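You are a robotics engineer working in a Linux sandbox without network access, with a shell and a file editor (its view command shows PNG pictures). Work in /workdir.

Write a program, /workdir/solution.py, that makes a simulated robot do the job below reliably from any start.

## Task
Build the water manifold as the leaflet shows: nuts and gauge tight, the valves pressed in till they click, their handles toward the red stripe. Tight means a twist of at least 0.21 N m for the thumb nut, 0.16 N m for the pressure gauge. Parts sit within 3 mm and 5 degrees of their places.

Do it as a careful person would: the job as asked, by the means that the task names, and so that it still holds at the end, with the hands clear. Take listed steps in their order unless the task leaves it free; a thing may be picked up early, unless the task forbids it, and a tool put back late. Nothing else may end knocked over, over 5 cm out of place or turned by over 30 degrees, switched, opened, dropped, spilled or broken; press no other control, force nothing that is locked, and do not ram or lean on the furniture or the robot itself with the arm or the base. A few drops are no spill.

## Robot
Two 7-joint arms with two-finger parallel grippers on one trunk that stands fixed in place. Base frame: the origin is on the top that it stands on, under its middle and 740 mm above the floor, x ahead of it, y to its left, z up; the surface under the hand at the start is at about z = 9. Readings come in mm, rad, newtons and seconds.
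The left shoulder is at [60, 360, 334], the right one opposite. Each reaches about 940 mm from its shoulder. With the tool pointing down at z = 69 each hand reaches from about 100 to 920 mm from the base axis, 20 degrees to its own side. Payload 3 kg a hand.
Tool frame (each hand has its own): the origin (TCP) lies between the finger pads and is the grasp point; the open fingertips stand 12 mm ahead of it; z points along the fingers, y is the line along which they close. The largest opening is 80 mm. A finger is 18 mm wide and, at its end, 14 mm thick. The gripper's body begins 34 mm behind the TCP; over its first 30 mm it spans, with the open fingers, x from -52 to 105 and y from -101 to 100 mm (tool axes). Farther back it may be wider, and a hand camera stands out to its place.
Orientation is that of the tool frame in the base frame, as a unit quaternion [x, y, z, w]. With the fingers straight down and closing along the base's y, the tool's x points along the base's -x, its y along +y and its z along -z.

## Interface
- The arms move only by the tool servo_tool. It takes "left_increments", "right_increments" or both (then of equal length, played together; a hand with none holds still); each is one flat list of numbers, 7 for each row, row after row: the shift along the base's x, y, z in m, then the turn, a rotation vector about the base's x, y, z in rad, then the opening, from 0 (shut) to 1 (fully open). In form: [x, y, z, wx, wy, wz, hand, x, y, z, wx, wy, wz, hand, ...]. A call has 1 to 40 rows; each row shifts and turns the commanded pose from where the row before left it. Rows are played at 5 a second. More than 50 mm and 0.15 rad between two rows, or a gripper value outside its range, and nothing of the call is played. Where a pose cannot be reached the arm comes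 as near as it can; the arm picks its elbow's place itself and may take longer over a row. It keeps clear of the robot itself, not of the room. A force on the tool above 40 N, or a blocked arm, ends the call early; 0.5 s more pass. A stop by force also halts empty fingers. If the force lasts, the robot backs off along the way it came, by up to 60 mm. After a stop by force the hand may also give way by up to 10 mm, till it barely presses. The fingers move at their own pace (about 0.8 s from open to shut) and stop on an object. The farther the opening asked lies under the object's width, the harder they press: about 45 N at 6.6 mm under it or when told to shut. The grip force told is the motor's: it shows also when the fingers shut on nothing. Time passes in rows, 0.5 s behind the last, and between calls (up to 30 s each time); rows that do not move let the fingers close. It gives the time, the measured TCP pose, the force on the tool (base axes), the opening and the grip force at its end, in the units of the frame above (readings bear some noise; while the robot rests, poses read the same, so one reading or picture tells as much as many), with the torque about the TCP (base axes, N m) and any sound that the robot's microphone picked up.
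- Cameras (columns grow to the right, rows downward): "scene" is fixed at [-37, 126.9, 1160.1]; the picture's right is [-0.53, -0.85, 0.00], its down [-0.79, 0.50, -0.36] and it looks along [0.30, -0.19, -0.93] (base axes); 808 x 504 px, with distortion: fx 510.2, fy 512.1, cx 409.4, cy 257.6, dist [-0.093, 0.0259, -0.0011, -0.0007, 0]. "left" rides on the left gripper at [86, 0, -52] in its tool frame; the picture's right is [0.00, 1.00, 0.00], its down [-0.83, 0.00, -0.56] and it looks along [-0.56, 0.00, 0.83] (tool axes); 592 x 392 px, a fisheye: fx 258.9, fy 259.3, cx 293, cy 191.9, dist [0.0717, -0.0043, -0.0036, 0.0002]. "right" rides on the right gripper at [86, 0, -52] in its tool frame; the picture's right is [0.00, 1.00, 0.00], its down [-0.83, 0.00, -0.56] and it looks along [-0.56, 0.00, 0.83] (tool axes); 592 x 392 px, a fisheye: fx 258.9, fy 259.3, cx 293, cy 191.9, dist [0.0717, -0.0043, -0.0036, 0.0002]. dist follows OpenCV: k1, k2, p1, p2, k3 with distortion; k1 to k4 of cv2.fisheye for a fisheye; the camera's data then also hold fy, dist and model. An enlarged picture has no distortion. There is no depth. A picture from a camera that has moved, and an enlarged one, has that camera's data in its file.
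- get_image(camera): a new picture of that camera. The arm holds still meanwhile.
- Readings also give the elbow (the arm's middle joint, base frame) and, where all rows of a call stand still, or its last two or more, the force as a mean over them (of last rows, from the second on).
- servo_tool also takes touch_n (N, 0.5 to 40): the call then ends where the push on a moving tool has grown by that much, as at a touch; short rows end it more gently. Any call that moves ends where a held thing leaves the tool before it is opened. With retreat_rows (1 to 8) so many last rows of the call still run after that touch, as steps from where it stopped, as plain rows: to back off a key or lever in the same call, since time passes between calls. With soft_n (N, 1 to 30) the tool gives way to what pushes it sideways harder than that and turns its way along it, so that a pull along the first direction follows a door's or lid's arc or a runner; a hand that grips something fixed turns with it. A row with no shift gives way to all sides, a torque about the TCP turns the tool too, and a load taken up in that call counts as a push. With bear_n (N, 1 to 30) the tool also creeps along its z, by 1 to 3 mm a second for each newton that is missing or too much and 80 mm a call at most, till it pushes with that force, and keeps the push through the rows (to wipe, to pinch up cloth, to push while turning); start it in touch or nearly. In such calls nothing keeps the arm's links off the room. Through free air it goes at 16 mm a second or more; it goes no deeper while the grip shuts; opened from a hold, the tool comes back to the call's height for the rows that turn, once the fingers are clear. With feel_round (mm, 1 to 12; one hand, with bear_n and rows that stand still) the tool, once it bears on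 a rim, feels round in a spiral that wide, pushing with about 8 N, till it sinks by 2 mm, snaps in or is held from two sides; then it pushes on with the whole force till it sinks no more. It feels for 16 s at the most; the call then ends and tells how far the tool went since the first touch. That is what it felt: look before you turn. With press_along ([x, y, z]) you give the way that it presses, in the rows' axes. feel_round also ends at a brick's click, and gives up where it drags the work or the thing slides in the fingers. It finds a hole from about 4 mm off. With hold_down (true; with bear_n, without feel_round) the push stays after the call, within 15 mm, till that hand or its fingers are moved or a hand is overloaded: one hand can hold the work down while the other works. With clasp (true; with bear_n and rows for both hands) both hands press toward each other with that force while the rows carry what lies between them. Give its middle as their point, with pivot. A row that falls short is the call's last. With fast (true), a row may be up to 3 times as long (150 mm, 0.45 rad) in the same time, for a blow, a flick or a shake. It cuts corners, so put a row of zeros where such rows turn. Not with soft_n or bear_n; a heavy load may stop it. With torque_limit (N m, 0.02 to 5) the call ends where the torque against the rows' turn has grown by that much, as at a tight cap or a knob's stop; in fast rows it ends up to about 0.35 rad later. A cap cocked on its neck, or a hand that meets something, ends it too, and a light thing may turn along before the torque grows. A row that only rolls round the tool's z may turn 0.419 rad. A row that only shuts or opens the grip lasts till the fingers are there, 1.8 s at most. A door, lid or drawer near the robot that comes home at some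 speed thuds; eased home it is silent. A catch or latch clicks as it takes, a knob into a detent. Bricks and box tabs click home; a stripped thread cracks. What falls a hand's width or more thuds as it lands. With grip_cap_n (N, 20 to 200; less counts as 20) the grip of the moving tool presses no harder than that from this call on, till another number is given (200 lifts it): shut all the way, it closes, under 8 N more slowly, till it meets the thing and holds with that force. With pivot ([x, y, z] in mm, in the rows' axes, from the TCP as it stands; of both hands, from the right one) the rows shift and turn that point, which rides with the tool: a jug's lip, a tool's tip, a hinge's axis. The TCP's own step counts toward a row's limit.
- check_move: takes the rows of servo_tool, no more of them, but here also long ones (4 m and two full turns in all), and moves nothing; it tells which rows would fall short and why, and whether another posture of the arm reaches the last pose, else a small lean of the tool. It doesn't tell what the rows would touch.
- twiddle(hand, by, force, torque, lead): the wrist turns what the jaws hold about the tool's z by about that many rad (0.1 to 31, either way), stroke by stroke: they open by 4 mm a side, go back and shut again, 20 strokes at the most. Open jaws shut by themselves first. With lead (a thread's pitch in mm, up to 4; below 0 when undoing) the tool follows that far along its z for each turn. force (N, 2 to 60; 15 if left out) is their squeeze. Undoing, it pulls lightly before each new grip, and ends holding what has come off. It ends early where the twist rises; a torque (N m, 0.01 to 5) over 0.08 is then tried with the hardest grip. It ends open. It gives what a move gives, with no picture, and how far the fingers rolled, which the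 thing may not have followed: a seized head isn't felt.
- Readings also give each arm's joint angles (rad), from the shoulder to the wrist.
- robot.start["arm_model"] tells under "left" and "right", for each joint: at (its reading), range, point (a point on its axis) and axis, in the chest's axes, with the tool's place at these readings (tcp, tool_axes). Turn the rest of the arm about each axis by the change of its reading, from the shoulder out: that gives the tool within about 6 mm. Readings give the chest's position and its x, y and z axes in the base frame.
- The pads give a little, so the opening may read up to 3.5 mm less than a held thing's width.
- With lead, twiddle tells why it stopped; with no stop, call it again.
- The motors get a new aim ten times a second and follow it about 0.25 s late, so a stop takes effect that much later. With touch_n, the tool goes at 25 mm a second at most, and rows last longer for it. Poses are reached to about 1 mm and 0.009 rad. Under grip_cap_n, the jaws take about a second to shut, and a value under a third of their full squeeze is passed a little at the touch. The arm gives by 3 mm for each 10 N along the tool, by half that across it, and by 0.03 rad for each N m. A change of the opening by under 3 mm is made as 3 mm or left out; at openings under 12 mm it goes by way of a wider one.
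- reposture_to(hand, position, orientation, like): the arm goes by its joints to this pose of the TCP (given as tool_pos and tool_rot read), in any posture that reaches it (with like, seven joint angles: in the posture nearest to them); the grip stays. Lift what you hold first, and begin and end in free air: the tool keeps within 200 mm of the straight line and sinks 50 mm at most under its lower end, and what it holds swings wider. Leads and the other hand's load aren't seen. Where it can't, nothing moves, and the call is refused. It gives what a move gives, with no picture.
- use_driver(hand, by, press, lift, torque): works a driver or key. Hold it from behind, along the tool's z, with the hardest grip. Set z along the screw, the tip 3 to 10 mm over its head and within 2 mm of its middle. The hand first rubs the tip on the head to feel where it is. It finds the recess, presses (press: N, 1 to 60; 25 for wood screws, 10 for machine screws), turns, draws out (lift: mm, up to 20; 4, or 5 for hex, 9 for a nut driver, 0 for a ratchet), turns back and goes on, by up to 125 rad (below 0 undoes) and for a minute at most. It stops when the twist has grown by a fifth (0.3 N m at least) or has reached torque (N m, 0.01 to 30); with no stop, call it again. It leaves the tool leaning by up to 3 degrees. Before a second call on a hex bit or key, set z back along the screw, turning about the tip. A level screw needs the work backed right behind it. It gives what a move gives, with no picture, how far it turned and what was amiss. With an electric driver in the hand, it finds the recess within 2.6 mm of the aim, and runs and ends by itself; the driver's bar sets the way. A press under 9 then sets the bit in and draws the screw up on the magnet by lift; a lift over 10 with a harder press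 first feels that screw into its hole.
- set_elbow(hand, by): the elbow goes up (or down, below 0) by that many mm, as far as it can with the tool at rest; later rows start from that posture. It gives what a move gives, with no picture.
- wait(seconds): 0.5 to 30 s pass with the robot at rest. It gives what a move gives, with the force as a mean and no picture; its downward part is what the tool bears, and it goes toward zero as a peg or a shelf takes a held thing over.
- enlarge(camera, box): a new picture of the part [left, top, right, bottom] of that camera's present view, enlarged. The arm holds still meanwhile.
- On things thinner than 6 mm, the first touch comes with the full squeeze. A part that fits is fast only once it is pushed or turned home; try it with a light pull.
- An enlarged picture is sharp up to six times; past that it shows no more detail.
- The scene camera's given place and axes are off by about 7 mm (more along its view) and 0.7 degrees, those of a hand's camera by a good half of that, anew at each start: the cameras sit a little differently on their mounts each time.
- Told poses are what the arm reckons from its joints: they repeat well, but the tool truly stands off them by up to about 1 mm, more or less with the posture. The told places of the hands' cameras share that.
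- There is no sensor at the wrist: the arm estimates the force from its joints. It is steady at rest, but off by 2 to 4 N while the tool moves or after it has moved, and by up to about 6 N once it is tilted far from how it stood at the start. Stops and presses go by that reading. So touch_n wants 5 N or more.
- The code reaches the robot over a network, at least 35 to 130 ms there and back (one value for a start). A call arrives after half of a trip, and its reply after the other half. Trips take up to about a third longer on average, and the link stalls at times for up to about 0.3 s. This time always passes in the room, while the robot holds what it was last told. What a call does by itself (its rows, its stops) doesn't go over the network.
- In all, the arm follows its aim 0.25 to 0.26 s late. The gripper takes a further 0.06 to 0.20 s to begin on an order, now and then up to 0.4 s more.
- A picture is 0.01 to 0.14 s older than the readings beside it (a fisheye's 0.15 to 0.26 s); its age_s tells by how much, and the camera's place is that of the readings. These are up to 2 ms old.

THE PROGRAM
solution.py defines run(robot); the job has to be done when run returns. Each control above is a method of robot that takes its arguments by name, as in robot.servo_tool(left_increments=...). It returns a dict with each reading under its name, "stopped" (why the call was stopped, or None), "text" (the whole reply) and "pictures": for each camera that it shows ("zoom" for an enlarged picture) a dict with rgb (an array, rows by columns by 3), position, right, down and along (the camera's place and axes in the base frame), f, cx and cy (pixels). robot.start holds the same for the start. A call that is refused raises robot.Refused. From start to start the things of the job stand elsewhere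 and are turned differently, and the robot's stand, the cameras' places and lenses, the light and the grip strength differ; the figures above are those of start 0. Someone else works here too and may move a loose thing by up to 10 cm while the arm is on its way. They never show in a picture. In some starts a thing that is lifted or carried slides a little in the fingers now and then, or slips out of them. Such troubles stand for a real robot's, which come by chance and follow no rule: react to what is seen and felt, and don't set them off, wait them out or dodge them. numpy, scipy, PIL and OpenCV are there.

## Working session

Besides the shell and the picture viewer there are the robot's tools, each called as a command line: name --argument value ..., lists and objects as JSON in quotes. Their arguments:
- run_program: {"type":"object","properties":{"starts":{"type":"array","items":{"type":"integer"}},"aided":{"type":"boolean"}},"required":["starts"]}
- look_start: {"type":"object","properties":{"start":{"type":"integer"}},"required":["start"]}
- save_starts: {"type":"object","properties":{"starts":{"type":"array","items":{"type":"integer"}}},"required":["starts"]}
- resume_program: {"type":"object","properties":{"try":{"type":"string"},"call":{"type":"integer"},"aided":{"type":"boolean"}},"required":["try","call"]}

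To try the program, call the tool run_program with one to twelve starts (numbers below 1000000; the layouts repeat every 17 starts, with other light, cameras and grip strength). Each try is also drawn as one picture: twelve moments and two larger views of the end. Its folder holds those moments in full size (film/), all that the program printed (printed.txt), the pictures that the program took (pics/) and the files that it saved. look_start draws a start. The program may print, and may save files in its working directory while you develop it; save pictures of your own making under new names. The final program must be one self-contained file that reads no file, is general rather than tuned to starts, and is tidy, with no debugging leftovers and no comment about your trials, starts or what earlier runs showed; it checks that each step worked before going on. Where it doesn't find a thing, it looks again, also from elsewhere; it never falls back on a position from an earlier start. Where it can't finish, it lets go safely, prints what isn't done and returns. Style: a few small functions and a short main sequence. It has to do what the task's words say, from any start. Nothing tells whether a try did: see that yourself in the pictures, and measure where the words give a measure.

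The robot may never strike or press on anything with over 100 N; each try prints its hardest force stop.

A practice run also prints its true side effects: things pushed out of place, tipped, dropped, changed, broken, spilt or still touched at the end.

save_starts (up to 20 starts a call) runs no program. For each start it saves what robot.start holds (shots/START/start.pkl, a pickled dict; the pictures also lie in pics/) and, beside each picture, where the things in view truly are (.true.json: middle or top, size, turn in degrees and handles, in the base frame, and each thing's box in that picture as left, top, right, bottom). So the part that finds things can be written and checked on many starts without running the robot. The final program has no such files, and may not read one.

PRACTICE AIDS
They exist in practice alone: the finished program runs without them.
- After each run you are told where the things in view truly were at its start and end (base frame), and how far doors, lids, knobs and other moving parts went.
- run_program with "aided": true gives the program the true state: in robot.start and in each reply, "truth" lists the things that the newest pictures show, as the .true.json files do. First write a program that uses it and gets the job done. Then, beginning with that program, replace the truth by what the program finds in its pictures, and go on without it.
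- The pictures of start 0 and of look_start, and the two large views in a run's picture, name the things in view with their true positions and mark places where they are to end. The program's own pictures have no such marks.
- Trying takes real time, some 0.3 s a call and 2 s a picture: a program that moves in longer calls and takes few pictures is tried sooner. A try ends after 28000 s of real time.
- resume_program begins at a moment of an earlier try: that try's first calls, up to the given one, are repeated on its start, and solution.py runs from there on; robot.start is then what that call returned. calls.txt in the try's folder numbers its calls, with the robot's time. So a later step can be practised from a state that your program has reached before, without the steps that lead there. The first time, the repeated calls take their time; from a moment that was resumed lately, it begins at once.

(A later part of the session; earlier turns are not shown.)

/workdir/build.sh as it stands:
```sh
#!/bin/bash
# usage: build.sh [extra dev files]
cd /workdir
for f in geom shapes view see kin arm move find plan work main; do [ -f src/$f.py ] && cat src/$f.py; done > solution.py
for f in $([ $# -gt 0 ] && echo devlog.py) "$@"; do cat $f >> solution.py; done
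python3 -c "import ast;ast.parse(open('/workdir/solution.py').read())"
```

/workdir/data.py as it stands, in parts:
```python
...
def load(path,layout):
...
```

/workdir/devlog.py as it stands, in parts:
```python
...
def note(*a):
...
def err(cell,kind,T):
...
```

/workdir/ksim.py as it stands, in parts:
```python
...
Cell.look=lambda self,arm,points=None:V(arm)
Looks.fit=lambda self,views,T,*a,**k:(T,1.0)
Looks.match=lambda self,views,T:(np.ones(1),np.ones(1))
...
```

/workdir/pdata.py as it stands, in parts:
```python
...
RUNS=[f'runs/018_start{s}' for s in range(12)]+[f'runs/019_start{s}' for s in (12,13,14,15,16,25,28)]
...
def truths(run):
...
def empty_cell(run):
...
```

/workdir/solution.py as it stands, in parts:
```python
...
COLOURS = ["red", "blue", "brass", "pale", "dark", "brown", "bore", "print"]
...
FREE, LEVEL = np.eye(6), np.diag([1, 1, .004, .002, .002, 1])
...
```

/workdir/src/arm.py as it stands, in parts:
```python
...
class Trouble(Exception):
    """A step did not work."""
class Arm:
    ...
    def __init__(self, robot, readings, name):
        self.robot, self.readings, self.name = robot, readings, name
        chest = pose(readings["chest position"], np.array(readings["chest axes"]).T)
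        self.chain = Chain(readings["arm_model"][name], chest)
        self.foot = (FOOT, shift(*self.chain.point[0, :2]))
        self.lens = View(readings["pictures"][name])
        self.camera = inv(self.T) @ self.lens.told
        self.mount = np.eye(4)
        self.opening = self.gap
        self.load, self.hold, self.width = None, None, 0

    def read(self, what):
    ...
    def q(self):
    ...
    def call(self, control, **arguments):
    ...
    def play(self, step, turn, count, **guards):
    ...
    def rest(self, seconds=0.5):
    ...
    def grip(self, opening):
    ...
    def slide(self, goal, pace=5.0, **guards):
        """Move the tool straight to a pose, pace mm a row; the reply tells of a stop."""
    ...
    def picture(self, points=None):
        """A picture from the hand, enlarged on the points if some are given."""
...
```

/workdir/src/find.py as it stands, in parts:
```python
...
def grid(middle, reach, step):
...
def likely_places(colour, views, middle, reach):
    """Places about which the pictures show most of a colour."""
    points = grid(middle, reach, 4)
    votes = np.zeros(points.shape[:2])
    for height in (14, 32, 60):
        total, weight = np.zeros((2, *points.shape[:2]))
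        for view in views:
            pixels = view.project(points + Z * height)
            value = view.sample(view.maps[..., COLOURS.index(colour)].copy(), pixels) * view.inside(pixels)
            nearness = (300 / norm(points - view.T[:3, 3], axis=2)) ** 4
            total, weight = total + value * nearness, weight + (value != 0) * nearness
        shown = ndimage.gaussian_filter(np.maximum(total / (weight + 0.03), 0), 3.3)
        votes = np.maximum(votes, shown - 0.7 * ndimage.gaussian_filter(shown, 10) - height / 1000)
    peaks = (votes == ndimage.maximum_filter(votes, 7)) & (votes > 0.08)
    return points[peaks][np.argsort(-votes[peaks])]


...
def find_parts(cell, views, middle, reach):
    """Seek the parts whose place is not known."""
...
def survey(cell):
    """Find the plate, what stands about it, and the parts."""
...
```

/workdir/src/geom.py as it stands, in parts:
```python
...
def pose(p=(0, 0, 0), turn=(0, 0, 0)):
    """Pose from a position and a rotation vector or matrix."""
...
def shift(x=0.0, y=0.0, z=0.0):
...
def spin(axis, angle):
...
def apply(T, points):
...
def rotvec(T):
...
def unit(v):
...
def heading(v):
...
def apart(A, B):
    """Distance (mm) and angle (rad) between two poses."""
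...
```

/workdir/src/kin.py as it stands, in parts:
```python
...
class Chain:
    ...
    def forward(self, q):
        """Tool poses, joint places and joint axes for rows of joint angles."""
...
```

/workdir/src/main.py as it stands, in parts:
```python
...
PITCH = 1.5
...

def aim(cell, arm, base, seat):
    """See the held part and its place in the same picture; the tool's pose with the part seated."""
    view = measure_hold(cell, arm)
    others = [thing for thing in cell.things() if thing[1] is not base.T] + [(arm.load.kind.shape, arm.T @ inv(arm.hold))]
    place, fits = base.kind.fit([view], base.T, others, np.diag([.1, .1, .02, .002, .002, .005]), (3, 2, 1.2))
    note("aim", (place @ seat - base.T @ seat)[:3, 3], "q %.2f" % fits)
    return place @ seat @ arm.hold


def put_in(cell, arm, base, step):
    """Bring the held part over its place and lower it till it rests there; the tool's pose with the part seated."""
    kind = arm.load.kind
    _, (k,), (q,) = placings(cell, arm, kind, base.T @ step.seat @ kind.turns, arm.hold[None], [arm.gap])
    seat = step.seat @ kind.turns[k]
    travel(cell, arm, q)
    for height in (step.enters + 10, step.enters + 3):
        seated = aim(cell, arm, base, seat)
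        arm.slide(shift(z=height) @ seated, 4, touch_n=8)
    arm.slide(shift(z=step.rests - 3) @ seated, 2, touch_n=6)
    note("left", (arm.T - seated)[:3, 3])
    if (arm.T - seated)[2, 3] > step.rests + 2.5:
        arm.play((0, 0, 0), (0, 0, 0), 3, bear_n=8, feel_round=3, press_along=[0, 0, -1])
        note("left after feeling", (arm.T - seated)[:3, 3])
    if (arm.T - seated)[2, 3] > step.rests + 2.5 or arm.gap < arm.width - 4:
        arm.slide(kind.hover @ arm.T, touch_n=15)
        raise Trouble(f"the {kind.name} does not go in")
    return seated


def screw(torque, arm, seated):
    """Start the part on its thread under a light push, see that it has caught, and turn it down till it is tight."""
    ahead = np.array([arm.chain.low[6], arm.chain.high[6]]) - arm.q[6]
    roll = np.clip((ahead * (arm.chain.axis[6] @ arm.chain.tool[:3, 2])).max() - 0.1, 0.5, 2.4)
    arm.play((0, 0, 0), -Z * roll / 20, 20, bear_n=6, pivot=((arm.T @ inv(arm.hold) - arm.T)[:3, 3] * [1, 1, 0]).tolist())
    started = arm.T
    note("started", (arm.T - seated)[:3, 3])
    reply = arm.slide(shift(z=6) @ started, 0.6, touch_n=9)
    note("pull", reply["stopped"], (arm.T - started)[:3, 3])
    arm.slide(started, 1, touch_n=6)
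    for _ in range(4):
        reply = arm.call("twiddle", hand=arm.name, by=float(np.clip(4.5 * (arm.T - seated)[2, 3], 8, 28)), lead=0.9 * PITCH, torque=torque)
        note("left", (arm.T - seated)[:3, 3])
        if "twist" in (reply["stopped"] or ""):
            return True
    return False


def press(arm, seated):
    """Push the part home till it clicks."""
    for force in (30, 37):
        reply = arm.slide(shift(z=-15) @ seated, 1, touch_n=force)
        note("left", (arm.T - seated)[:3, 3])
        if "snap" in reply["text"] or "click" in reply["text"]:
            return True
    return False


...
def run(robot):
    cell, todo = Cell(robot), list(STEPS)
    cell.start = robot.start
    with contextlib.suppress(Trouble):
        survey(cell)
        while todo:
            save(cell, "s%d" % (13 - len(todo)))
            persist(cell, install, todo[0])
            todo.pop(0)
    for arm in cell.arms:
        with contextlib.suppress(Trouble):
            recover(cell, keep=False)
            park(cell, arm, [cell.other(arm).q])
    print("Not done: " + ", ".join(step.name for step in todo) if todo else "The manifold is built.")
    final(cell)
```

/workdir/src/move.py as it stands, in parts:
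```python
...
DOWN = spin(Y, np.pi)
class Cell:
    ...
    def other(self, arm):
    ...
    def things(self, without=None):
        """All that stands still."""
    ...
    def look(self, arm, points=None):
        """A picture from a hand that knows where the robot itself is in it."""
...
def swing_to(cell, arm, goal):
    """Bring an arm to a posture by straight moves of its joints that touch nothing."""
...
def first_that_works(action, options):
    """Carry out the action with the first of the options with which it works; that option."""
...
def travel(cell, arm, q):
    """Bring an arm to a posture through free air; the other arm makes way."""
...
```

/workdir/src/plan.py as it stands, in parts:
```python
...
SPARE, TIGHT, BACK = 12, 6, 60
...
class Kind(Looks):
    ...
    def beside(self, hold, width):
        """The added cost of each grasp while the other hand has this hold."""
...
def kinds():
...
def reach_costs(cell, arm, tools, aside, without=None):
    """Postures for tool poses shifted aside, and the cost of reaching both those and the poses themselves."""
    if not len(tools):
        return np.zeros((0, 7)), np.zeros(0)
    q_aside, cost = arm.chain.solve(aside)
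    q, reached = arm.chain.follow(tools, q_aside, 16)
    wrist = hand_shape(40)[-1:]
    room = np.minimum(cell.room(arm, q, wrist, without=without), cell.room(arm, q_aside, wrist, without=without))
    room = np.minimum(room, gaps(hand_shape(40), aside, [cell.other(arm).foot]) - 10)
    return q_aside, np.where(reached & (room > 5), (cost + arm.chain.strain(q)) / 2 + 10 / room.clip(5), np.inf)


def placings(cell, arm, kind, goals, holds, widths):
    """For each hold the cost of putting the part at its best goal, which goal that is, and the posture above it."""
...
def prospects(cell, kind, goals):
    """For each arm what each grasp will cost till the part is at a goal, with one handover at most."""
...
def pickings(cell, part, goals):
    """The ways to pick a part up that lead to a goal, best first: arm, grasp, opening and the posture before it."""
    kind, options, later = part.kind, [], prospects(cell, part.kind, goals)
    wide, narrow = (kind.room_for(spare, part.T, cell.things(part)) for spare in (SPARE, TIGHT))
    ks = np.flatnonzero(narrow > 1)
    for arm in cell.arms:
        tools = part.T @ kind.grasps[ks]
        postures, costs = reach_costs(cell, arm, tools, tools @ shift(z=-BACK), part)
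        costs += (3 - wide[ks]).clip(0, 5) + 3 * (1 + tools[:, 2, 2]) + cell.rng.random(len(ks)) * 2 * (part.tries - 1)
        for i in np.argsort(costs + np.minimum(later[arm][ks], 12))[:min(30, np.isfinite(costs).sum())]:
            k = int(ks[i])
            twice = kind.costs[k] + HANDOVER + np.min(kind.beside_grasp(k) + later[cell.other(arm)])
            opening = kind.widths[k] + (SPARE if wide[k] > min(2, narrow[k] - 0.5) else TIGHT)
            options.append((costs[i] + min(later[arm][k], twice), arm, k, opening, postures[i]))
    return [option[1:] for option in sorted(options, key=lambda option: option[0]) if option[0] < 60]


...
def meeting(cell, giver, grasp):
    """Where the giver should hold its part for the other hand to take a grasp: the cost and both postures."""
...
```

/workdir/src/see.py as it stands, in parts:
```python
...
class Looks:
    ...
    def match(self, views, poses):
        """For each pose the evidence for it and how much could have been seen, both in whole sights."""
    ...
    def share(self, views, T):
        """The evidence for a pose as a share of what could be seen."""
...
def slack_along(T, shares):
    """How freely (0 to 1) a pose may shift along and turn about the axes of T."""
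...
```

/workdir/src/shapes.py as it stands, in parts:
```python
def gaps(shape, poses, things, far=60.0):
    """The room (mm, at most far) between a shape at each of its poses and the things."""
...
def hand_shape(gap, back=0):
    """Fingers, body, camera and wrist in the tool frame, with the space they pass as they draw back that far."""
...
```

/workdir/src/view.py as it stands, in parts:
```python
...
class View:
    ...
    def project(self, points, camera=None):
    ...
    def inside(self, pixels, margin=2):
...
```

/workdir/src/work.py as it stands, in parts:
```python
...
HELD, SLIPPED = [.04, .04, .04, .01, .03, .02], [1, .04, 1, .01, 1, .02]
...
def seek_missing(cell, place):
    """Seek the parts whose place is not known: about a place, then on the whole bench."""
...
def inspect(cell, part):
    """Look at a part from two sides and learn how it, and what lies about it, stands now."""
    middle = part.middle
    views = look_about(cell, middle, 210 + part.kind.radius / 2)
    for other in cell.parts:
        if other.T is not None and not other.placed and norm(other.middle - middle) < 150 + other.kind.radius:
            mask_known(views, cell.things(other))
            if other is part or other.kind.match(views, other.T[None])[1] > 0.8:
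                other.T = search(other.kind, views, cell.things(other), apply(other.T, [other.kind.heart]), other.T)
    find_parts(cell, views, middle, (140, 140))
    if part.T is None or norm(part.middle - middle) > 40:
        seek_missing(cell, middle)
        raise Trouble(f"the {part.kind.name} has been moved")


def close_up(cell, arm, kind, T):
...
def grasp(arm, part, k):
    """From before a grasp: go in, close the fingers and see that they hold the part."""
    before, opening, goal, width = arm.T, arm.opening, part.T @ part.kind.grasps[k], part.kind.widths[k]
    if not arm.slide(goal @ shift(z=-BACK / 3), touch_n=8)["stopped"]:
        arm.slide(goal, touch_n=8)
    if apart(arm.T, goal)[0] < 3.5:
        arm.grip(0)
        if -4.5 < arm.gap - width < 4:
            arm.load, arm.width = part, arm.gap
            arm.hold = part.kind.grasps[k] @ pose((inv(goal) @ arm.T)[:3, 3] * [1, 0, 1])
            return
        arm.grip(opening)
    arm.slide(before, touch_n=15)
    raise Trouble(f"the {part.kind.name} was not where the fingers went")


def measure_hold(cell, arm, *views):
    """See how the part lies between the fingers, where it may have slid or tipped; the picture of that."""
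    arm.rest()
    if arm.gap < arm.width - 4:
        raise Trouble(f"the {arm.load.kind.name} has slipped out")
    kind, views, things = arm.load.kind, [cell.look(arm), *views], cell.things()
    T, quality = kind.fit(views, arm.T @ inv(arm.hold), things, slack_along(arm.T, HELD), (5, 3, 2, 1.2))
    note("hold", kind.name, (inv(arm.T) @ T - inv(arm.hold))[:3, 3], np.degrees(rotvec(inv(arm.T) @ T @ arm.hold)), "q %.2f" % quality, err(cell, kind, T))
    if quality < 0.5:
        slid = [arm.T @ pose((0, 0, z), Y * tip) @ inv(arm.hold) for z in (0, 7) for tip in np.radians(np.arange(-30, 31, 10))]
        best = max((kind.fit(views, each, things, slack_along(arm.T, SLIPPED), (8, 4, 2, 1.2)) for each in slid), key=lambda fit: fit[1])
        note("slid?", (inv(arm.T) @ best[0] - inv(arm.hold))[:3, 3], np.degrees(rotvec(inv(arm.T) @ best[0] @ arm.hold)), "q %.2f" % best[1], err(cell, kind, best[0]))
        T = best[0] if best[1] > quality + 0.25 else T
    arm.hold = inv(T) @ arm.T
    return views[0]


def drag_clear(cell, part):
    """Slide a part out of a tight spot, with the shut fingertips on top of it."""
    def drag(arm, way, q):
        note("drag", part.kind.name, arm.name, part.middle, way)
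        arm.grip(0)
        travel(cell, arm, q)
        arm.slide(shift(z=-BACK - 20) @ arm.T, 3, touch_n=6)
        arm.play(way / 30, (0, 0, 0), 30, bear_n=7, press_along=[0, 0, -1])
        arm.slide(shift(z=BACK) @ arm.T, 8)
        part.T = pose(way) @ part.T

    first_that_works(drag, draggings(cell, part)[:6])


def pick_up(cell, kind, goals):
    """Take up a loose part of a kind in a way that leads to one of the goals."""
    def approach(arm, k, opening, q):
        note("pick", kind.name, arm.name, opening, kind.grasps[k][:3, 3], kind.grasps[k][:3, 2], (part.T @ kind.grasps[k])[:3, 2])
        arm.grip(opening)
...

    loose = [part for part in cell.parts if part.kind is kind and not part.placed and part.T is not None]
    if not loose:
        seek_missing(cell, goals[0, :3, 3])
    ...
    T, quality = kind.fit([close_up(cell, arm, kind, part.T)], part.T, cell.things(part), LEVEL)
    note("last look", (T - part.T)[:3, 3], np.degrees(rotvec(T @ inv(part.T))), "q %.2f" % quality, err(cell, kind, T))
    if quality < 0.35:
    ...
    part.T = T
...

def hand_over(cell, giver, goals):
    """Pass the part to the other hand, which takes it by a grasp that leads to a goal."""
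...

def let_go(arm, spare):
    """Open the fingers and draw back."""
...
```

```bash
cd /workdir && cp -r src bak/src_d && python3 - <<'E'
import re
def sub(f,a,b):
    s=open(f).read(); assert s.count(a)==1,(f,a[:60],s.count(a)); open(f,'w').write(s.replace(a,b))
def between(f,a,b,new):
    s=open(f).read(); i=s.index(a); j=s.index(b,i); open(f,'w').write(s[:i]+new+s[j:])
W='src/work.py'
sub(W,'''    """Look at a part from two sides and learn how it, and what lies about it, stands now."""''','''    """Look at a part from two sides and learn how it, and what lies about it, stands now; whether it is still there."""''')
sub(W,'''    if part.T is None or norm(part.middle - middle) > 40:
        seek_missing(cell, middle)
        raise Trouble(f"the {part.kind.name} has been moved")
''','''    return part.T is not None and norm(part.middle - middle) < 40


def choose(cell, kind, goal):
    """The part of a kind to take next, freshly seen; one that lies at the goal comes first."""
    for _ in range(3):
        loose, place = [part for part in cell.parts if part.kind is kind and not part.placed and part.T is not None], goal
        if loose:
            part = min(loose, key=lambda part: (norm(part.middle - goal) > 70, part.tries // 2))
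            place = part.middle
            if inspect(cell, part):
                return part
        seek_missing(cell, place)
    raise Trouble(f"no {kind.name} is to be seen")
''')
sub(W,'''            arm.load, arm.width = part, arm.gap
''','''            arm.load, arm.width, arm.sure, part.tries = part, arm.gap, False, 0
''')
between(W,'def measure_hold','def drag_clear','''def measure_hold(cell, arm, *views):
    """See how the part lies between the fingers, where it may have slid or tipped; the picture of that."""
    def fit(hold, shares, reaches):
        T, quality = kind.fit(views, arm.T @ inv(hold), cell.things(), slack_along(arm.T, shares), reaches)
        return inv(T) @ arm.T, quality

    def score(found):
        return found[1] - 0.15 - np.dot(apart(found[0], arm.hold), (0.004, 0.3))

    arm.rest()
    if arm.gap < arm.width - 4:
        raise Trouble(f"the {arm.load.kind.name} has slipped out")
    kind, views = arm.load.kind, [cell.look(arm), *views]
    hold, quality = fit(arm.hold, HELD, (5, 3, 2, 1.2))
    note("hold", kind.name, (inv(hold) - inv(arm.hold))[:3, 3], np.degrees(rotvec(inv(hold) @ arm.hold)), "q %.2f" % quality, err(cell, kind, arm.T @ inv(hold)))
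    if quality < 0.58:
        slid = [fit(arm.hold @ inv(pose((x, 0, z), Y * tip)), SLIPPED, (8, 3))
                for x in (-9, 0, 9) for z in (-4, 5, 14) for tip in np.linspace(-0.45, 0.45, 5)]
        best = max((fit(each, SLIPPED, (3, 2, 1.2)) for each, _ in sorted(slid, key=score)[-4:]), key=score)
        note("slid?", (inv(best[0]) - inv(arm.hold))[:3, 3], np.degrees(rotvec(inv(best[0]) @ arm.hold)), "q %.2f score %.2f" % (best[1], score(best)), err(cell, kind, arm.T @ inv(best[0])))
        hold = best[0] if score(best) > quality else hold
    arm.sure = len(views) > 1 or (arm.sure or quality > 0.45) and not has_slid(arm.hold, hold)
    arm.hold = hold
    return views[0]


def has_slid(before, hold):
    return np.greater(apart(before, hold), (4, 0.06)).any()


''')
between(W,'    loose = [part for part in cell.parts if part.kind is kind and not part.placed and part.T is not None]\n    if not loose','    note("last look"','''    part = choose(cell, kind, goals[0, :3, 3])
    part.tries += 1
    if part.tries % 4 == 0 or not (options := pickings(cell, part, goals)):
        drag_clear(cell, part)
        raise Trouble(f"the {kind.name} lay in a tight spot")
    arm, k, _, _ = first_that_works(approach, options[:10])
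    view, slack = close_up(cell, arm, kind, part.T), LEVEL.copy()
    slack[:3, :3] = np.eye(3) - 0.98 * np.outer(*[unit(part.middle - view.T[:3, 3])] * 2)
    T, quality = kind.fit([view], part.T, cell.things(part), slack)
''')
between(W,'def hand_over','def let_go','''def present(cell, giver, costs):
    """Bring the other hand before one of the cheapest grasps, and see the hold with both cameras; that grasp and its picture."""
    def meet(k, q_giver, q_taker):
        note("meet", kind.widths[k], kind.grasps[k][:3, 3], kind.grasps[k][:3, 2], giver.chain.forward(q_giver[None])[0][0][:3, 2:].T)
        taker.grip(kind.widths[k] + SPARE)
        travel(cell, giver, q_giver)
        swing_to(cell, taker, q_taker)

    kind, taker = giver.load.kind, cell.other(giver)
    costs = costs + kind.beside(giver.hold, round(giver.gap) + 1)
    options = [(k, *meeting(cell, giver, kind.grasps[k])) for k in np.argsort(costs)[:4] if costs[k] < np.inf]
    options.sort(key=lambda option: costs[option[0]] + option[1])
    k, _, _ = first_that_works(meet, [(k, *postures) for k, cost, *postures in options if cost < 60])
    view = close_up(cell, taker, kind, giver.T @ inv(giver.hold))
    measure_hold(cell, giver, view)
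    return k, view


def hand_over(cell, giver, goals):
    """Pass the part to the other hand, which takes it by a grasp that leads to a goal, unless it has slid meanwhile."""
    part, kind, taker, before = giver.load, giver.load.kind, cell.other(giver), giver.hold
    k, view = present(cell, giver, prospects(cell, kind, goals)[taker])
    if has_slid(before, giver.hold) or kind.beside(giver.hold, round(giver.gap) - 4)[k] == np.inf:
        return
    T = giver.T @ inv(giver.hold)
    part.T, quality = kind.fit([view], T, [], FREE * 0.03)
    note("taker sees", (inv(T) @ part.T)[:3, 3], np.degrees(rotvec(inv(T) @ part.T)), "q %.2f" % quality, err(cell, kind, part.T))
    grasp(taker, part, k)
    let_go(giver, SPARE)
    measure_hold(cell, taker)


def fetch(cell, kind, goals):
    """Get a part of a kind into a hand that can put it at one of the goals; that arm."""
    if not any(arm.load for arm in cell.arms):
        pick_up(cell, kind, goals)
    for _ in range(6):
        arm = max(cell.arms, key=lambda arm: bool(arm.load))
        if placings(cell, arm, kind, goals, arm.hold[None], [arm.gap])[0][0] > 30:
            hand_over(cell, arm, goals)
        elif arm.sure:
            return arm
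        else:
            present(cell, arm, kind.costs)
    raise Trouble(f"the {kind.name} cannot be brought to its place")


''')
M='src/main.py'
sub(M,'''def aim(cell''','''def back_out(arm, why):
    """Lift the held part off its place and tell the trouble."""
    arm.slide(arm.load.kind.hover @ arm.T, touch_n=15)
    raise Trouble(f"the {arm.load.kind.name} {why}")


def aim(cell''')
sub(M,'''    view = measure_hold(cell, arm)
''','''    view = measure_hold(cell, arm)
    if not arm.sure:
        back_out(arm, "has slid in the fingers")
''')
sub(M,'''        arm.slide(kind.hover @ arm.T, touch_n=15)
        raise Trouble(f"the {kind.name} does not go in")
''','''        back_out(arm, "does not go in")
''')
between(M,'def screw','def press','''def catch_thread(arm):
    """Turn the part about its own axis under a light push, see by a pull that it has caught, and centre the open hand on it."""
    ahead = np.array([arm.chain.low[6], arm.chain.high[6]]) - arm.q[6]
    roll = np.clip((ahead * (arm.chain.axis[6] @ arm.chain.tool[:3, 2])).max() - 0.1, 0.5, 2.4)
    offset = (arm.T @ inv(arm.hold) - arm.T)[:3, 3] * [1, 1, 0]
    axis = arm.T[:3, 3] + offset
    arm.play((0, 0, 0), -Z * roll / 20, 20, bear_n=6, pivot=offset.tolist())
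    started = arm.T
    reply = arm.slide(shift(z=6) @ started, 0.6, touch_n=9)
    note("pull", reply["stopped"], (arm.T - started)[:3, 3])
    if (arm.T - started)[2, 3] > 3:
        back_out(arm, "has not caught its thread")
    arm.slide(started, 1, touch_n=6)
    arm.grip(arm.width + 8)
    arm.slide(pose((*axis[:2], arm.T[2, 3]), Z * heading(arm.T[:3, 1])) @ spin(Z, -np.pi / 2) @ DOWN, 1, touch_n=8)


def screw(torque, arm, seated):
    """Turn the part down on its thread till it is tight."""
    catch_thread(arm)
    for _ in range(4):
        reply = arm.call("twiddle", hand=arm.name, by=float(np.clip(4.5 * (arm.T - seated)[2, 3], 8, 28)), lead=0.9 * PITCH, torque=torque)
        note("left", (arm.T - seated)[:3, 3])
        if reply["stopped"]:
            return "twist" in reply["stopped"]
    return False


''')
sub('src/arm.py','self.load, self.hold, self.width = None, None, 0','self.load, self.hold, self.width, self.sure = None, None, 0, False')
sub('src/plan.py','''    room = np.minimum(room, gaps(hand_shape(40), aside, [cell.other(arm).foot]) - 10)
''','''    room = np.min([room, *(gaps(hand_shape(40), poses, [cell.other(arm).foot]) - 27 for poses in (aside, tools))], 0)
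''')
sub('src/plan.py','* 2 * (part.tries - 1)','* 3 * (part.tries - 1)')
sub(M,'''        survey(cell)
''','''        survey(cell)
        seek_missing(cell, cell.plate.T[:3, 3])
''')
E
export OMP_NUM_THREADS=1 OPENBLAS_NUM_THREADS=1; sed -i 's/^Looks.fit=lambda self,views,T,\*a,\*\*k:(T,1.0)/Looks.fit=lambda self,views,T,*a,**k:(T,1.0)/' ksim.py; time python3 p1.py
```

```text
start1 22s []
start0 23s []
start3 17s []
start2 19s []
start4 19s ['strap e3 dt0(0)']
start5 21s []
start7 18s []
start6 23s []
start8 17s []
start9 21s []
start10 19s []
start11 19s []
start12 23s ['red valve e3 dt-1(91)', 'gauge NONE']
start13 22s []
start14 20s []
start15 18s []
start16 21s []
start25 19s []
start28 18s []
real	3m17.324s
user	6m13.071s
sys	0m0.899s
```

```bash
cd /workdir && python3 - <<'E'
def sub(f,a,b):
    s=open(f).read(); assert s.count(a)==1,(f,a[:60],s.count(a)); open(f,'w').write(s.replace(a,b))
sub('src/main.py','''    for _ in range(4):
        reply = arm.call("twiddle", hand=arm.name, by=float(np.clip(4.5 * (arm.T - seated)[2, 3], 8, 28)), lead=0.9 * PITCH, torque=torque)
        note("left", (arm.T - seated)[:3, 3])
        if reply["stopped"]:
            return "twist" in reply["stopped"]
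    return False
''','''    for _ in range(6):
        if (left := (arm.T - seated)[2, 3]) > -4.5:
            reply = arm.call("twiddle", hand=arm.name, by=float(np.clip(4.5 * left, 8, 28)), lead=0.9 * PITCH, torque=torque)
            note("left", (arm.T - seated)[:3, 3])
            if "twist" in (reply["stopped"] or ""):
                return True
    return False
''')
E
export OMP_NUM_THREADS=1 OPENBLAS_NUM_THREADS=1; cat pdata.py; cat > a_.py <<'E'
from pdata import *
run=[r for r in RUNS if r.endswith('start12')][0]
cell,views=empty_cell(run); tr=truths(run)
find_parts(cell,views,apply(cell.plate.T,(40,0,0)),(340,720))
t=[t for t in tr if t['name']=='pressure gauge'][0]; print(t)
c=np.array(t['centre']); P=likely_places('pale',views,apply(cell.plate.T,(40,0,0)),(340,720)); print(len(P),np.linalg.norm((P-c)[:,:2],axis=1).round())
k=kinds()['gauge']; T=pose([*c[:2],41.8])@DOWN
ims=[]
for v in views:
    u=v.project(c)
    if v.inside(u,20):
        print(k.match([v],T[None]),k.fit([v],T,cell.things(),LEVEL,(5,3,2))[1])
        x,y=u.astype(int); sl=np.s_[max(0,y-40):y+40,max(0,x-40):x+40]
        ims+=[cv2.resize(v.rgb[sl][...,::-1],(320,320)),cv2.resize(cv2.cvtColor(((v.maps[sl][...,3]+1)*127).astype(np.uint8),8),(320,320))]
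print(k.share(views,T))
cv2.imwrite('/tmp/m.png',np.hstack(ims[:6]))
E
python3 a_.py
```

```text
from dev import *
NAMES={'red bar':'hot water manifold','blue bar':'cold water manifold','red valve':'hot outlet valve','blue valve':'cold outlet valve','nut':'thumb nut','gauge':'pressure gauge','strap':'clamp strap'}
RUNS=[f'runs/018_start{s}' for s in range(12)]+[f'runs/019_start{s}' for s in (12,13,14,15,16,25,28)]
def survey_ids(run):
    ks=[];cal=0
    for l in open(run+'/log.txt'):
        if '# calib' in l: cal+=1; ks=[]
        if ' get_im ' in l and l.split()[-1].isdigit(): ks.append(int(l.split()[-1]))
        if '# fixture' in l: return ks
def truths(run):
    T=[]
    for k in survey_ids(run):
        for t in pickle.load(open(f'{run}/v{k:03d}.pkl','rb'))['truth'] or []:
            if not any(np.linalg.norm(np.subtract(t['centre'],u['centre']))<3 for u in T): T.append(t)
    return T
def empty_cell(run):
    ks=survey_ids(run); cell=cell_at(run,ks[-1]); cell.parts=[Part(kinds()[n]) for n,c in COUNTS.items() for _ in range(c)]
    return cell,[lv(run,k) for k in ks]
def terr(kind,T,tr):
    c=apply(T,kind.centre); t=min([t for t in tr if t['name']==NAMES[kind.name]],key=lambda t:np.linalg.norm(c-t['centre']),default=None)
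    if t is None: return 999,999,None
    return np.linalg.norm(c-t['centre']),np.degrees(np.arccos(np.clip(T[2,2],-1,1)))-t['tilt'],t
def crop(v,c,r=60,size=200,im=None):
    u=v.project(np.array(c,float)); s=np.linalg.norm(v.project(np.add(c,r*v.T[:3,0]))-u)
    im=v.rgb[...,::-1] if im is None else im
    M=np.array([[size/2/s,0,size/2-u[0]*size/2/s],[0,size/2/s,size/2-u[1]*size/2/s]])
    return cv2.warpAffine(np.ascontiguousarray(im),M,(size,size),flags=cv2.INTER_CUBIC)
  # search red bar [488.93 659.88  22.43] [-0.  0.  1.] score 1.53 
  # search blue bar [267.43 541.87  22.85] [-0. -0.  1.] score 1.20 
  # search red valve [551.09 187.3   12.28] [ 0.  1. -0.] score 1.27 
  # search red valve [ 597.32 -113.82   12.23] [-0.  1. -0.] score 1.13 
  # search red valve [571.34 -12.29  12.24] [-0.  1.  0.] score 1.11 
  # search blue valve [ 202.44 -183.13   12.28] [-0.  1. -0.] score 1.21 
  # search blue valve [343.39  96.23  33.55] [ 0. -0.  1.] score 0.96 
  # search blue valve [100.28  80.41  12.29] [-0.  1.  0.] score 1.02 
  # search strap [282.67 851.06   8.44] [-0.  0.  1.] score 1.57 
  # search strap [494.59 771.42   8.63] [ 0. -0.  1.] score 1.35 
  # search gauge [112.48 685.76  18.88] [ 0.71 -0.    0.71] score 0.23 
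  # search nut [471.28  11.59  29.44] [-0.  0.  1.] score 1.32 
  # search nut [461.41 -94.87  29.36] [-0.  0.  1.] score 1.27 
{'name': 'pressure gauge', 'centre': [260.0, 37.0, 21.0], 'size': [50.0, 50.0, 42.0], 'yaw': 57.0, 'tilt': 180, 'foot_top_z': [0.0, 42.0]}
8 [447. 461. 452. 669. 362.  17. 187. 826.]
(array([0.54]), array([0.94])) 0.7905596254878257
(array([0.09]), array([0.2])) 0.5990990990990991
(array([0.18]), array([0.47])) 0.577130247724842
(array([0.47]), array([0.99])) 0.6802989048903074
(array([0.]), array([0.])) 0.5432135307069695
(array([0.]), array([0.])) 0.5313088893996715
0.4919760873836871
```

View /tmp/m.png

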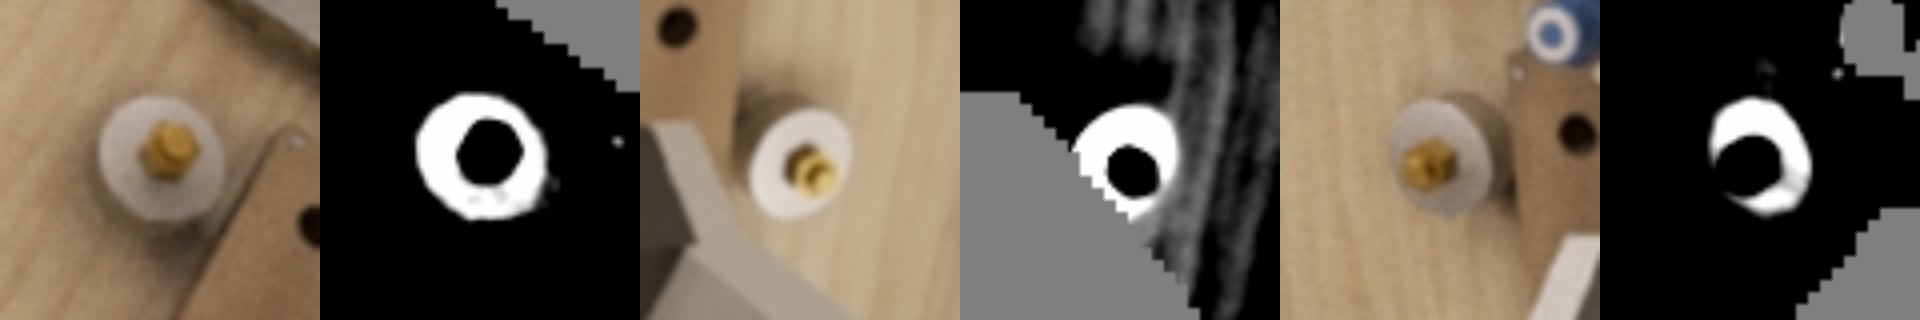

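```bash
cd /workdir && python3 - <<'E'
def sub(f,a,b):
    s=open(f).read(); assert s.count(a)==1,(f,a[:60],s.count(a)); open(f,'w').write(s.replace(a,b))
F='src/find.py'
sub(F,'''most of a colour."""
    points = grid(middle, reach, 4)
''','''most of a colour; pale things may have brass on them."""
    points, layers = grid(middle, reach, 4), [COLOURS.index(c) for c in (colour, "brass" if colour == "pale" else colour)]
''')
sub(F,'view.maps[..., COLOURS.index(colour)].copy()','view.maps[..., layers].max(2)')
E
export OMP_NUM_THREADS=1 OPENBLAS_NUM_THREADS=1; time python3 p1.py
```

```text
start1 22s []
start0 23s []
start3 17s []
start2 19s []
start4 20s ['strap e3 dt0(0)']
start5 22s []
start7 19s []
start6 23s []
start8 18s []
start9 22s []
start10 19s []
start11 19s []
start12 24s ['red valve e3 dt-1(91)']
start13 23s []
start14 20s []
start15 19s []
start25 20s []
start16 22s []
start28 18s []
real	3m23.722s
user	6m24.765s
sys	0m0.659s
```

```bash
cd /workdir && export OMP_NUM_THREADS=1 OPENBLAS_NUM_THREADS=1; time python3 ksim.py 0 2>&1 | cut -c1-260; ./build.sh none.py
```

```text
Still running in the background as job /tmp/bash_jobs.1000/09da793ec91e (pid 8147).
```

```bash
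cat /tmp/bash_jobs.1000/09da793ec91e/stdout /tmp/bash_jobs.1000/09da793ec91e/stderr
```

```text
0 0 119s swings 179 noway 4 ref 0 short 2 []
1 0 138s swings 165 noway 0 ref 0 short 1 []
2 0 75s swings 175 noway 0 ref 0 short 0 ['6:gauge h2 ']
3 0 63s swings 158 noway 0 ref 0 short 0 []
4 0 56s swings 147 noway 0 ref 0 short 0 []
5 0 88s swings 165 noway 3 ref 0 short 0 ['8:blue valve h2 ']
6 0 64s swings 160 noway 0 ref 0 short 0 ['12:red valve h2 ']
7 0 73s swings 167 noway 0 ref 0 short 0 ['3:strap h1 ', '12:red valve h2 ']
8 0 108s swings 186 noway 5 ref 0 short 1 ['6:gauge h1 ']
9 0 143s swings 166 noway 3 ref 0 short 1 ["1:red bar h0 ['no free way']", '2:strap h1 ']
10 0 95s swings 172 noway 1 ref 0 short 0 []
11 0 109s swings 163 noway 0 ref 0 short 0 []
12 0 205s swings 177 noway 2 ref 0 short 0 ["1:red bar h0 ['no free way', 'no free way']", '6:gauge h1 ']
13 0 147s swings 198 noway 7 ref 0 short 0 ["12:red valve h1 [' tight spot']"]
14 0 66s swings 160 noway 0 ref 0 short 1 ['6:gauge h1 ']
15 0 92s swings 142 noway 4 ref 0 short 1 []
16 0 80s swings 194 noway 3 ref 0 short 0 ['6:gauge h1 ', "12:red valve h1 [' room there', ' room there']"]

real	14m29.466s
user	27m54.641s
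sys	0m26.901s
```

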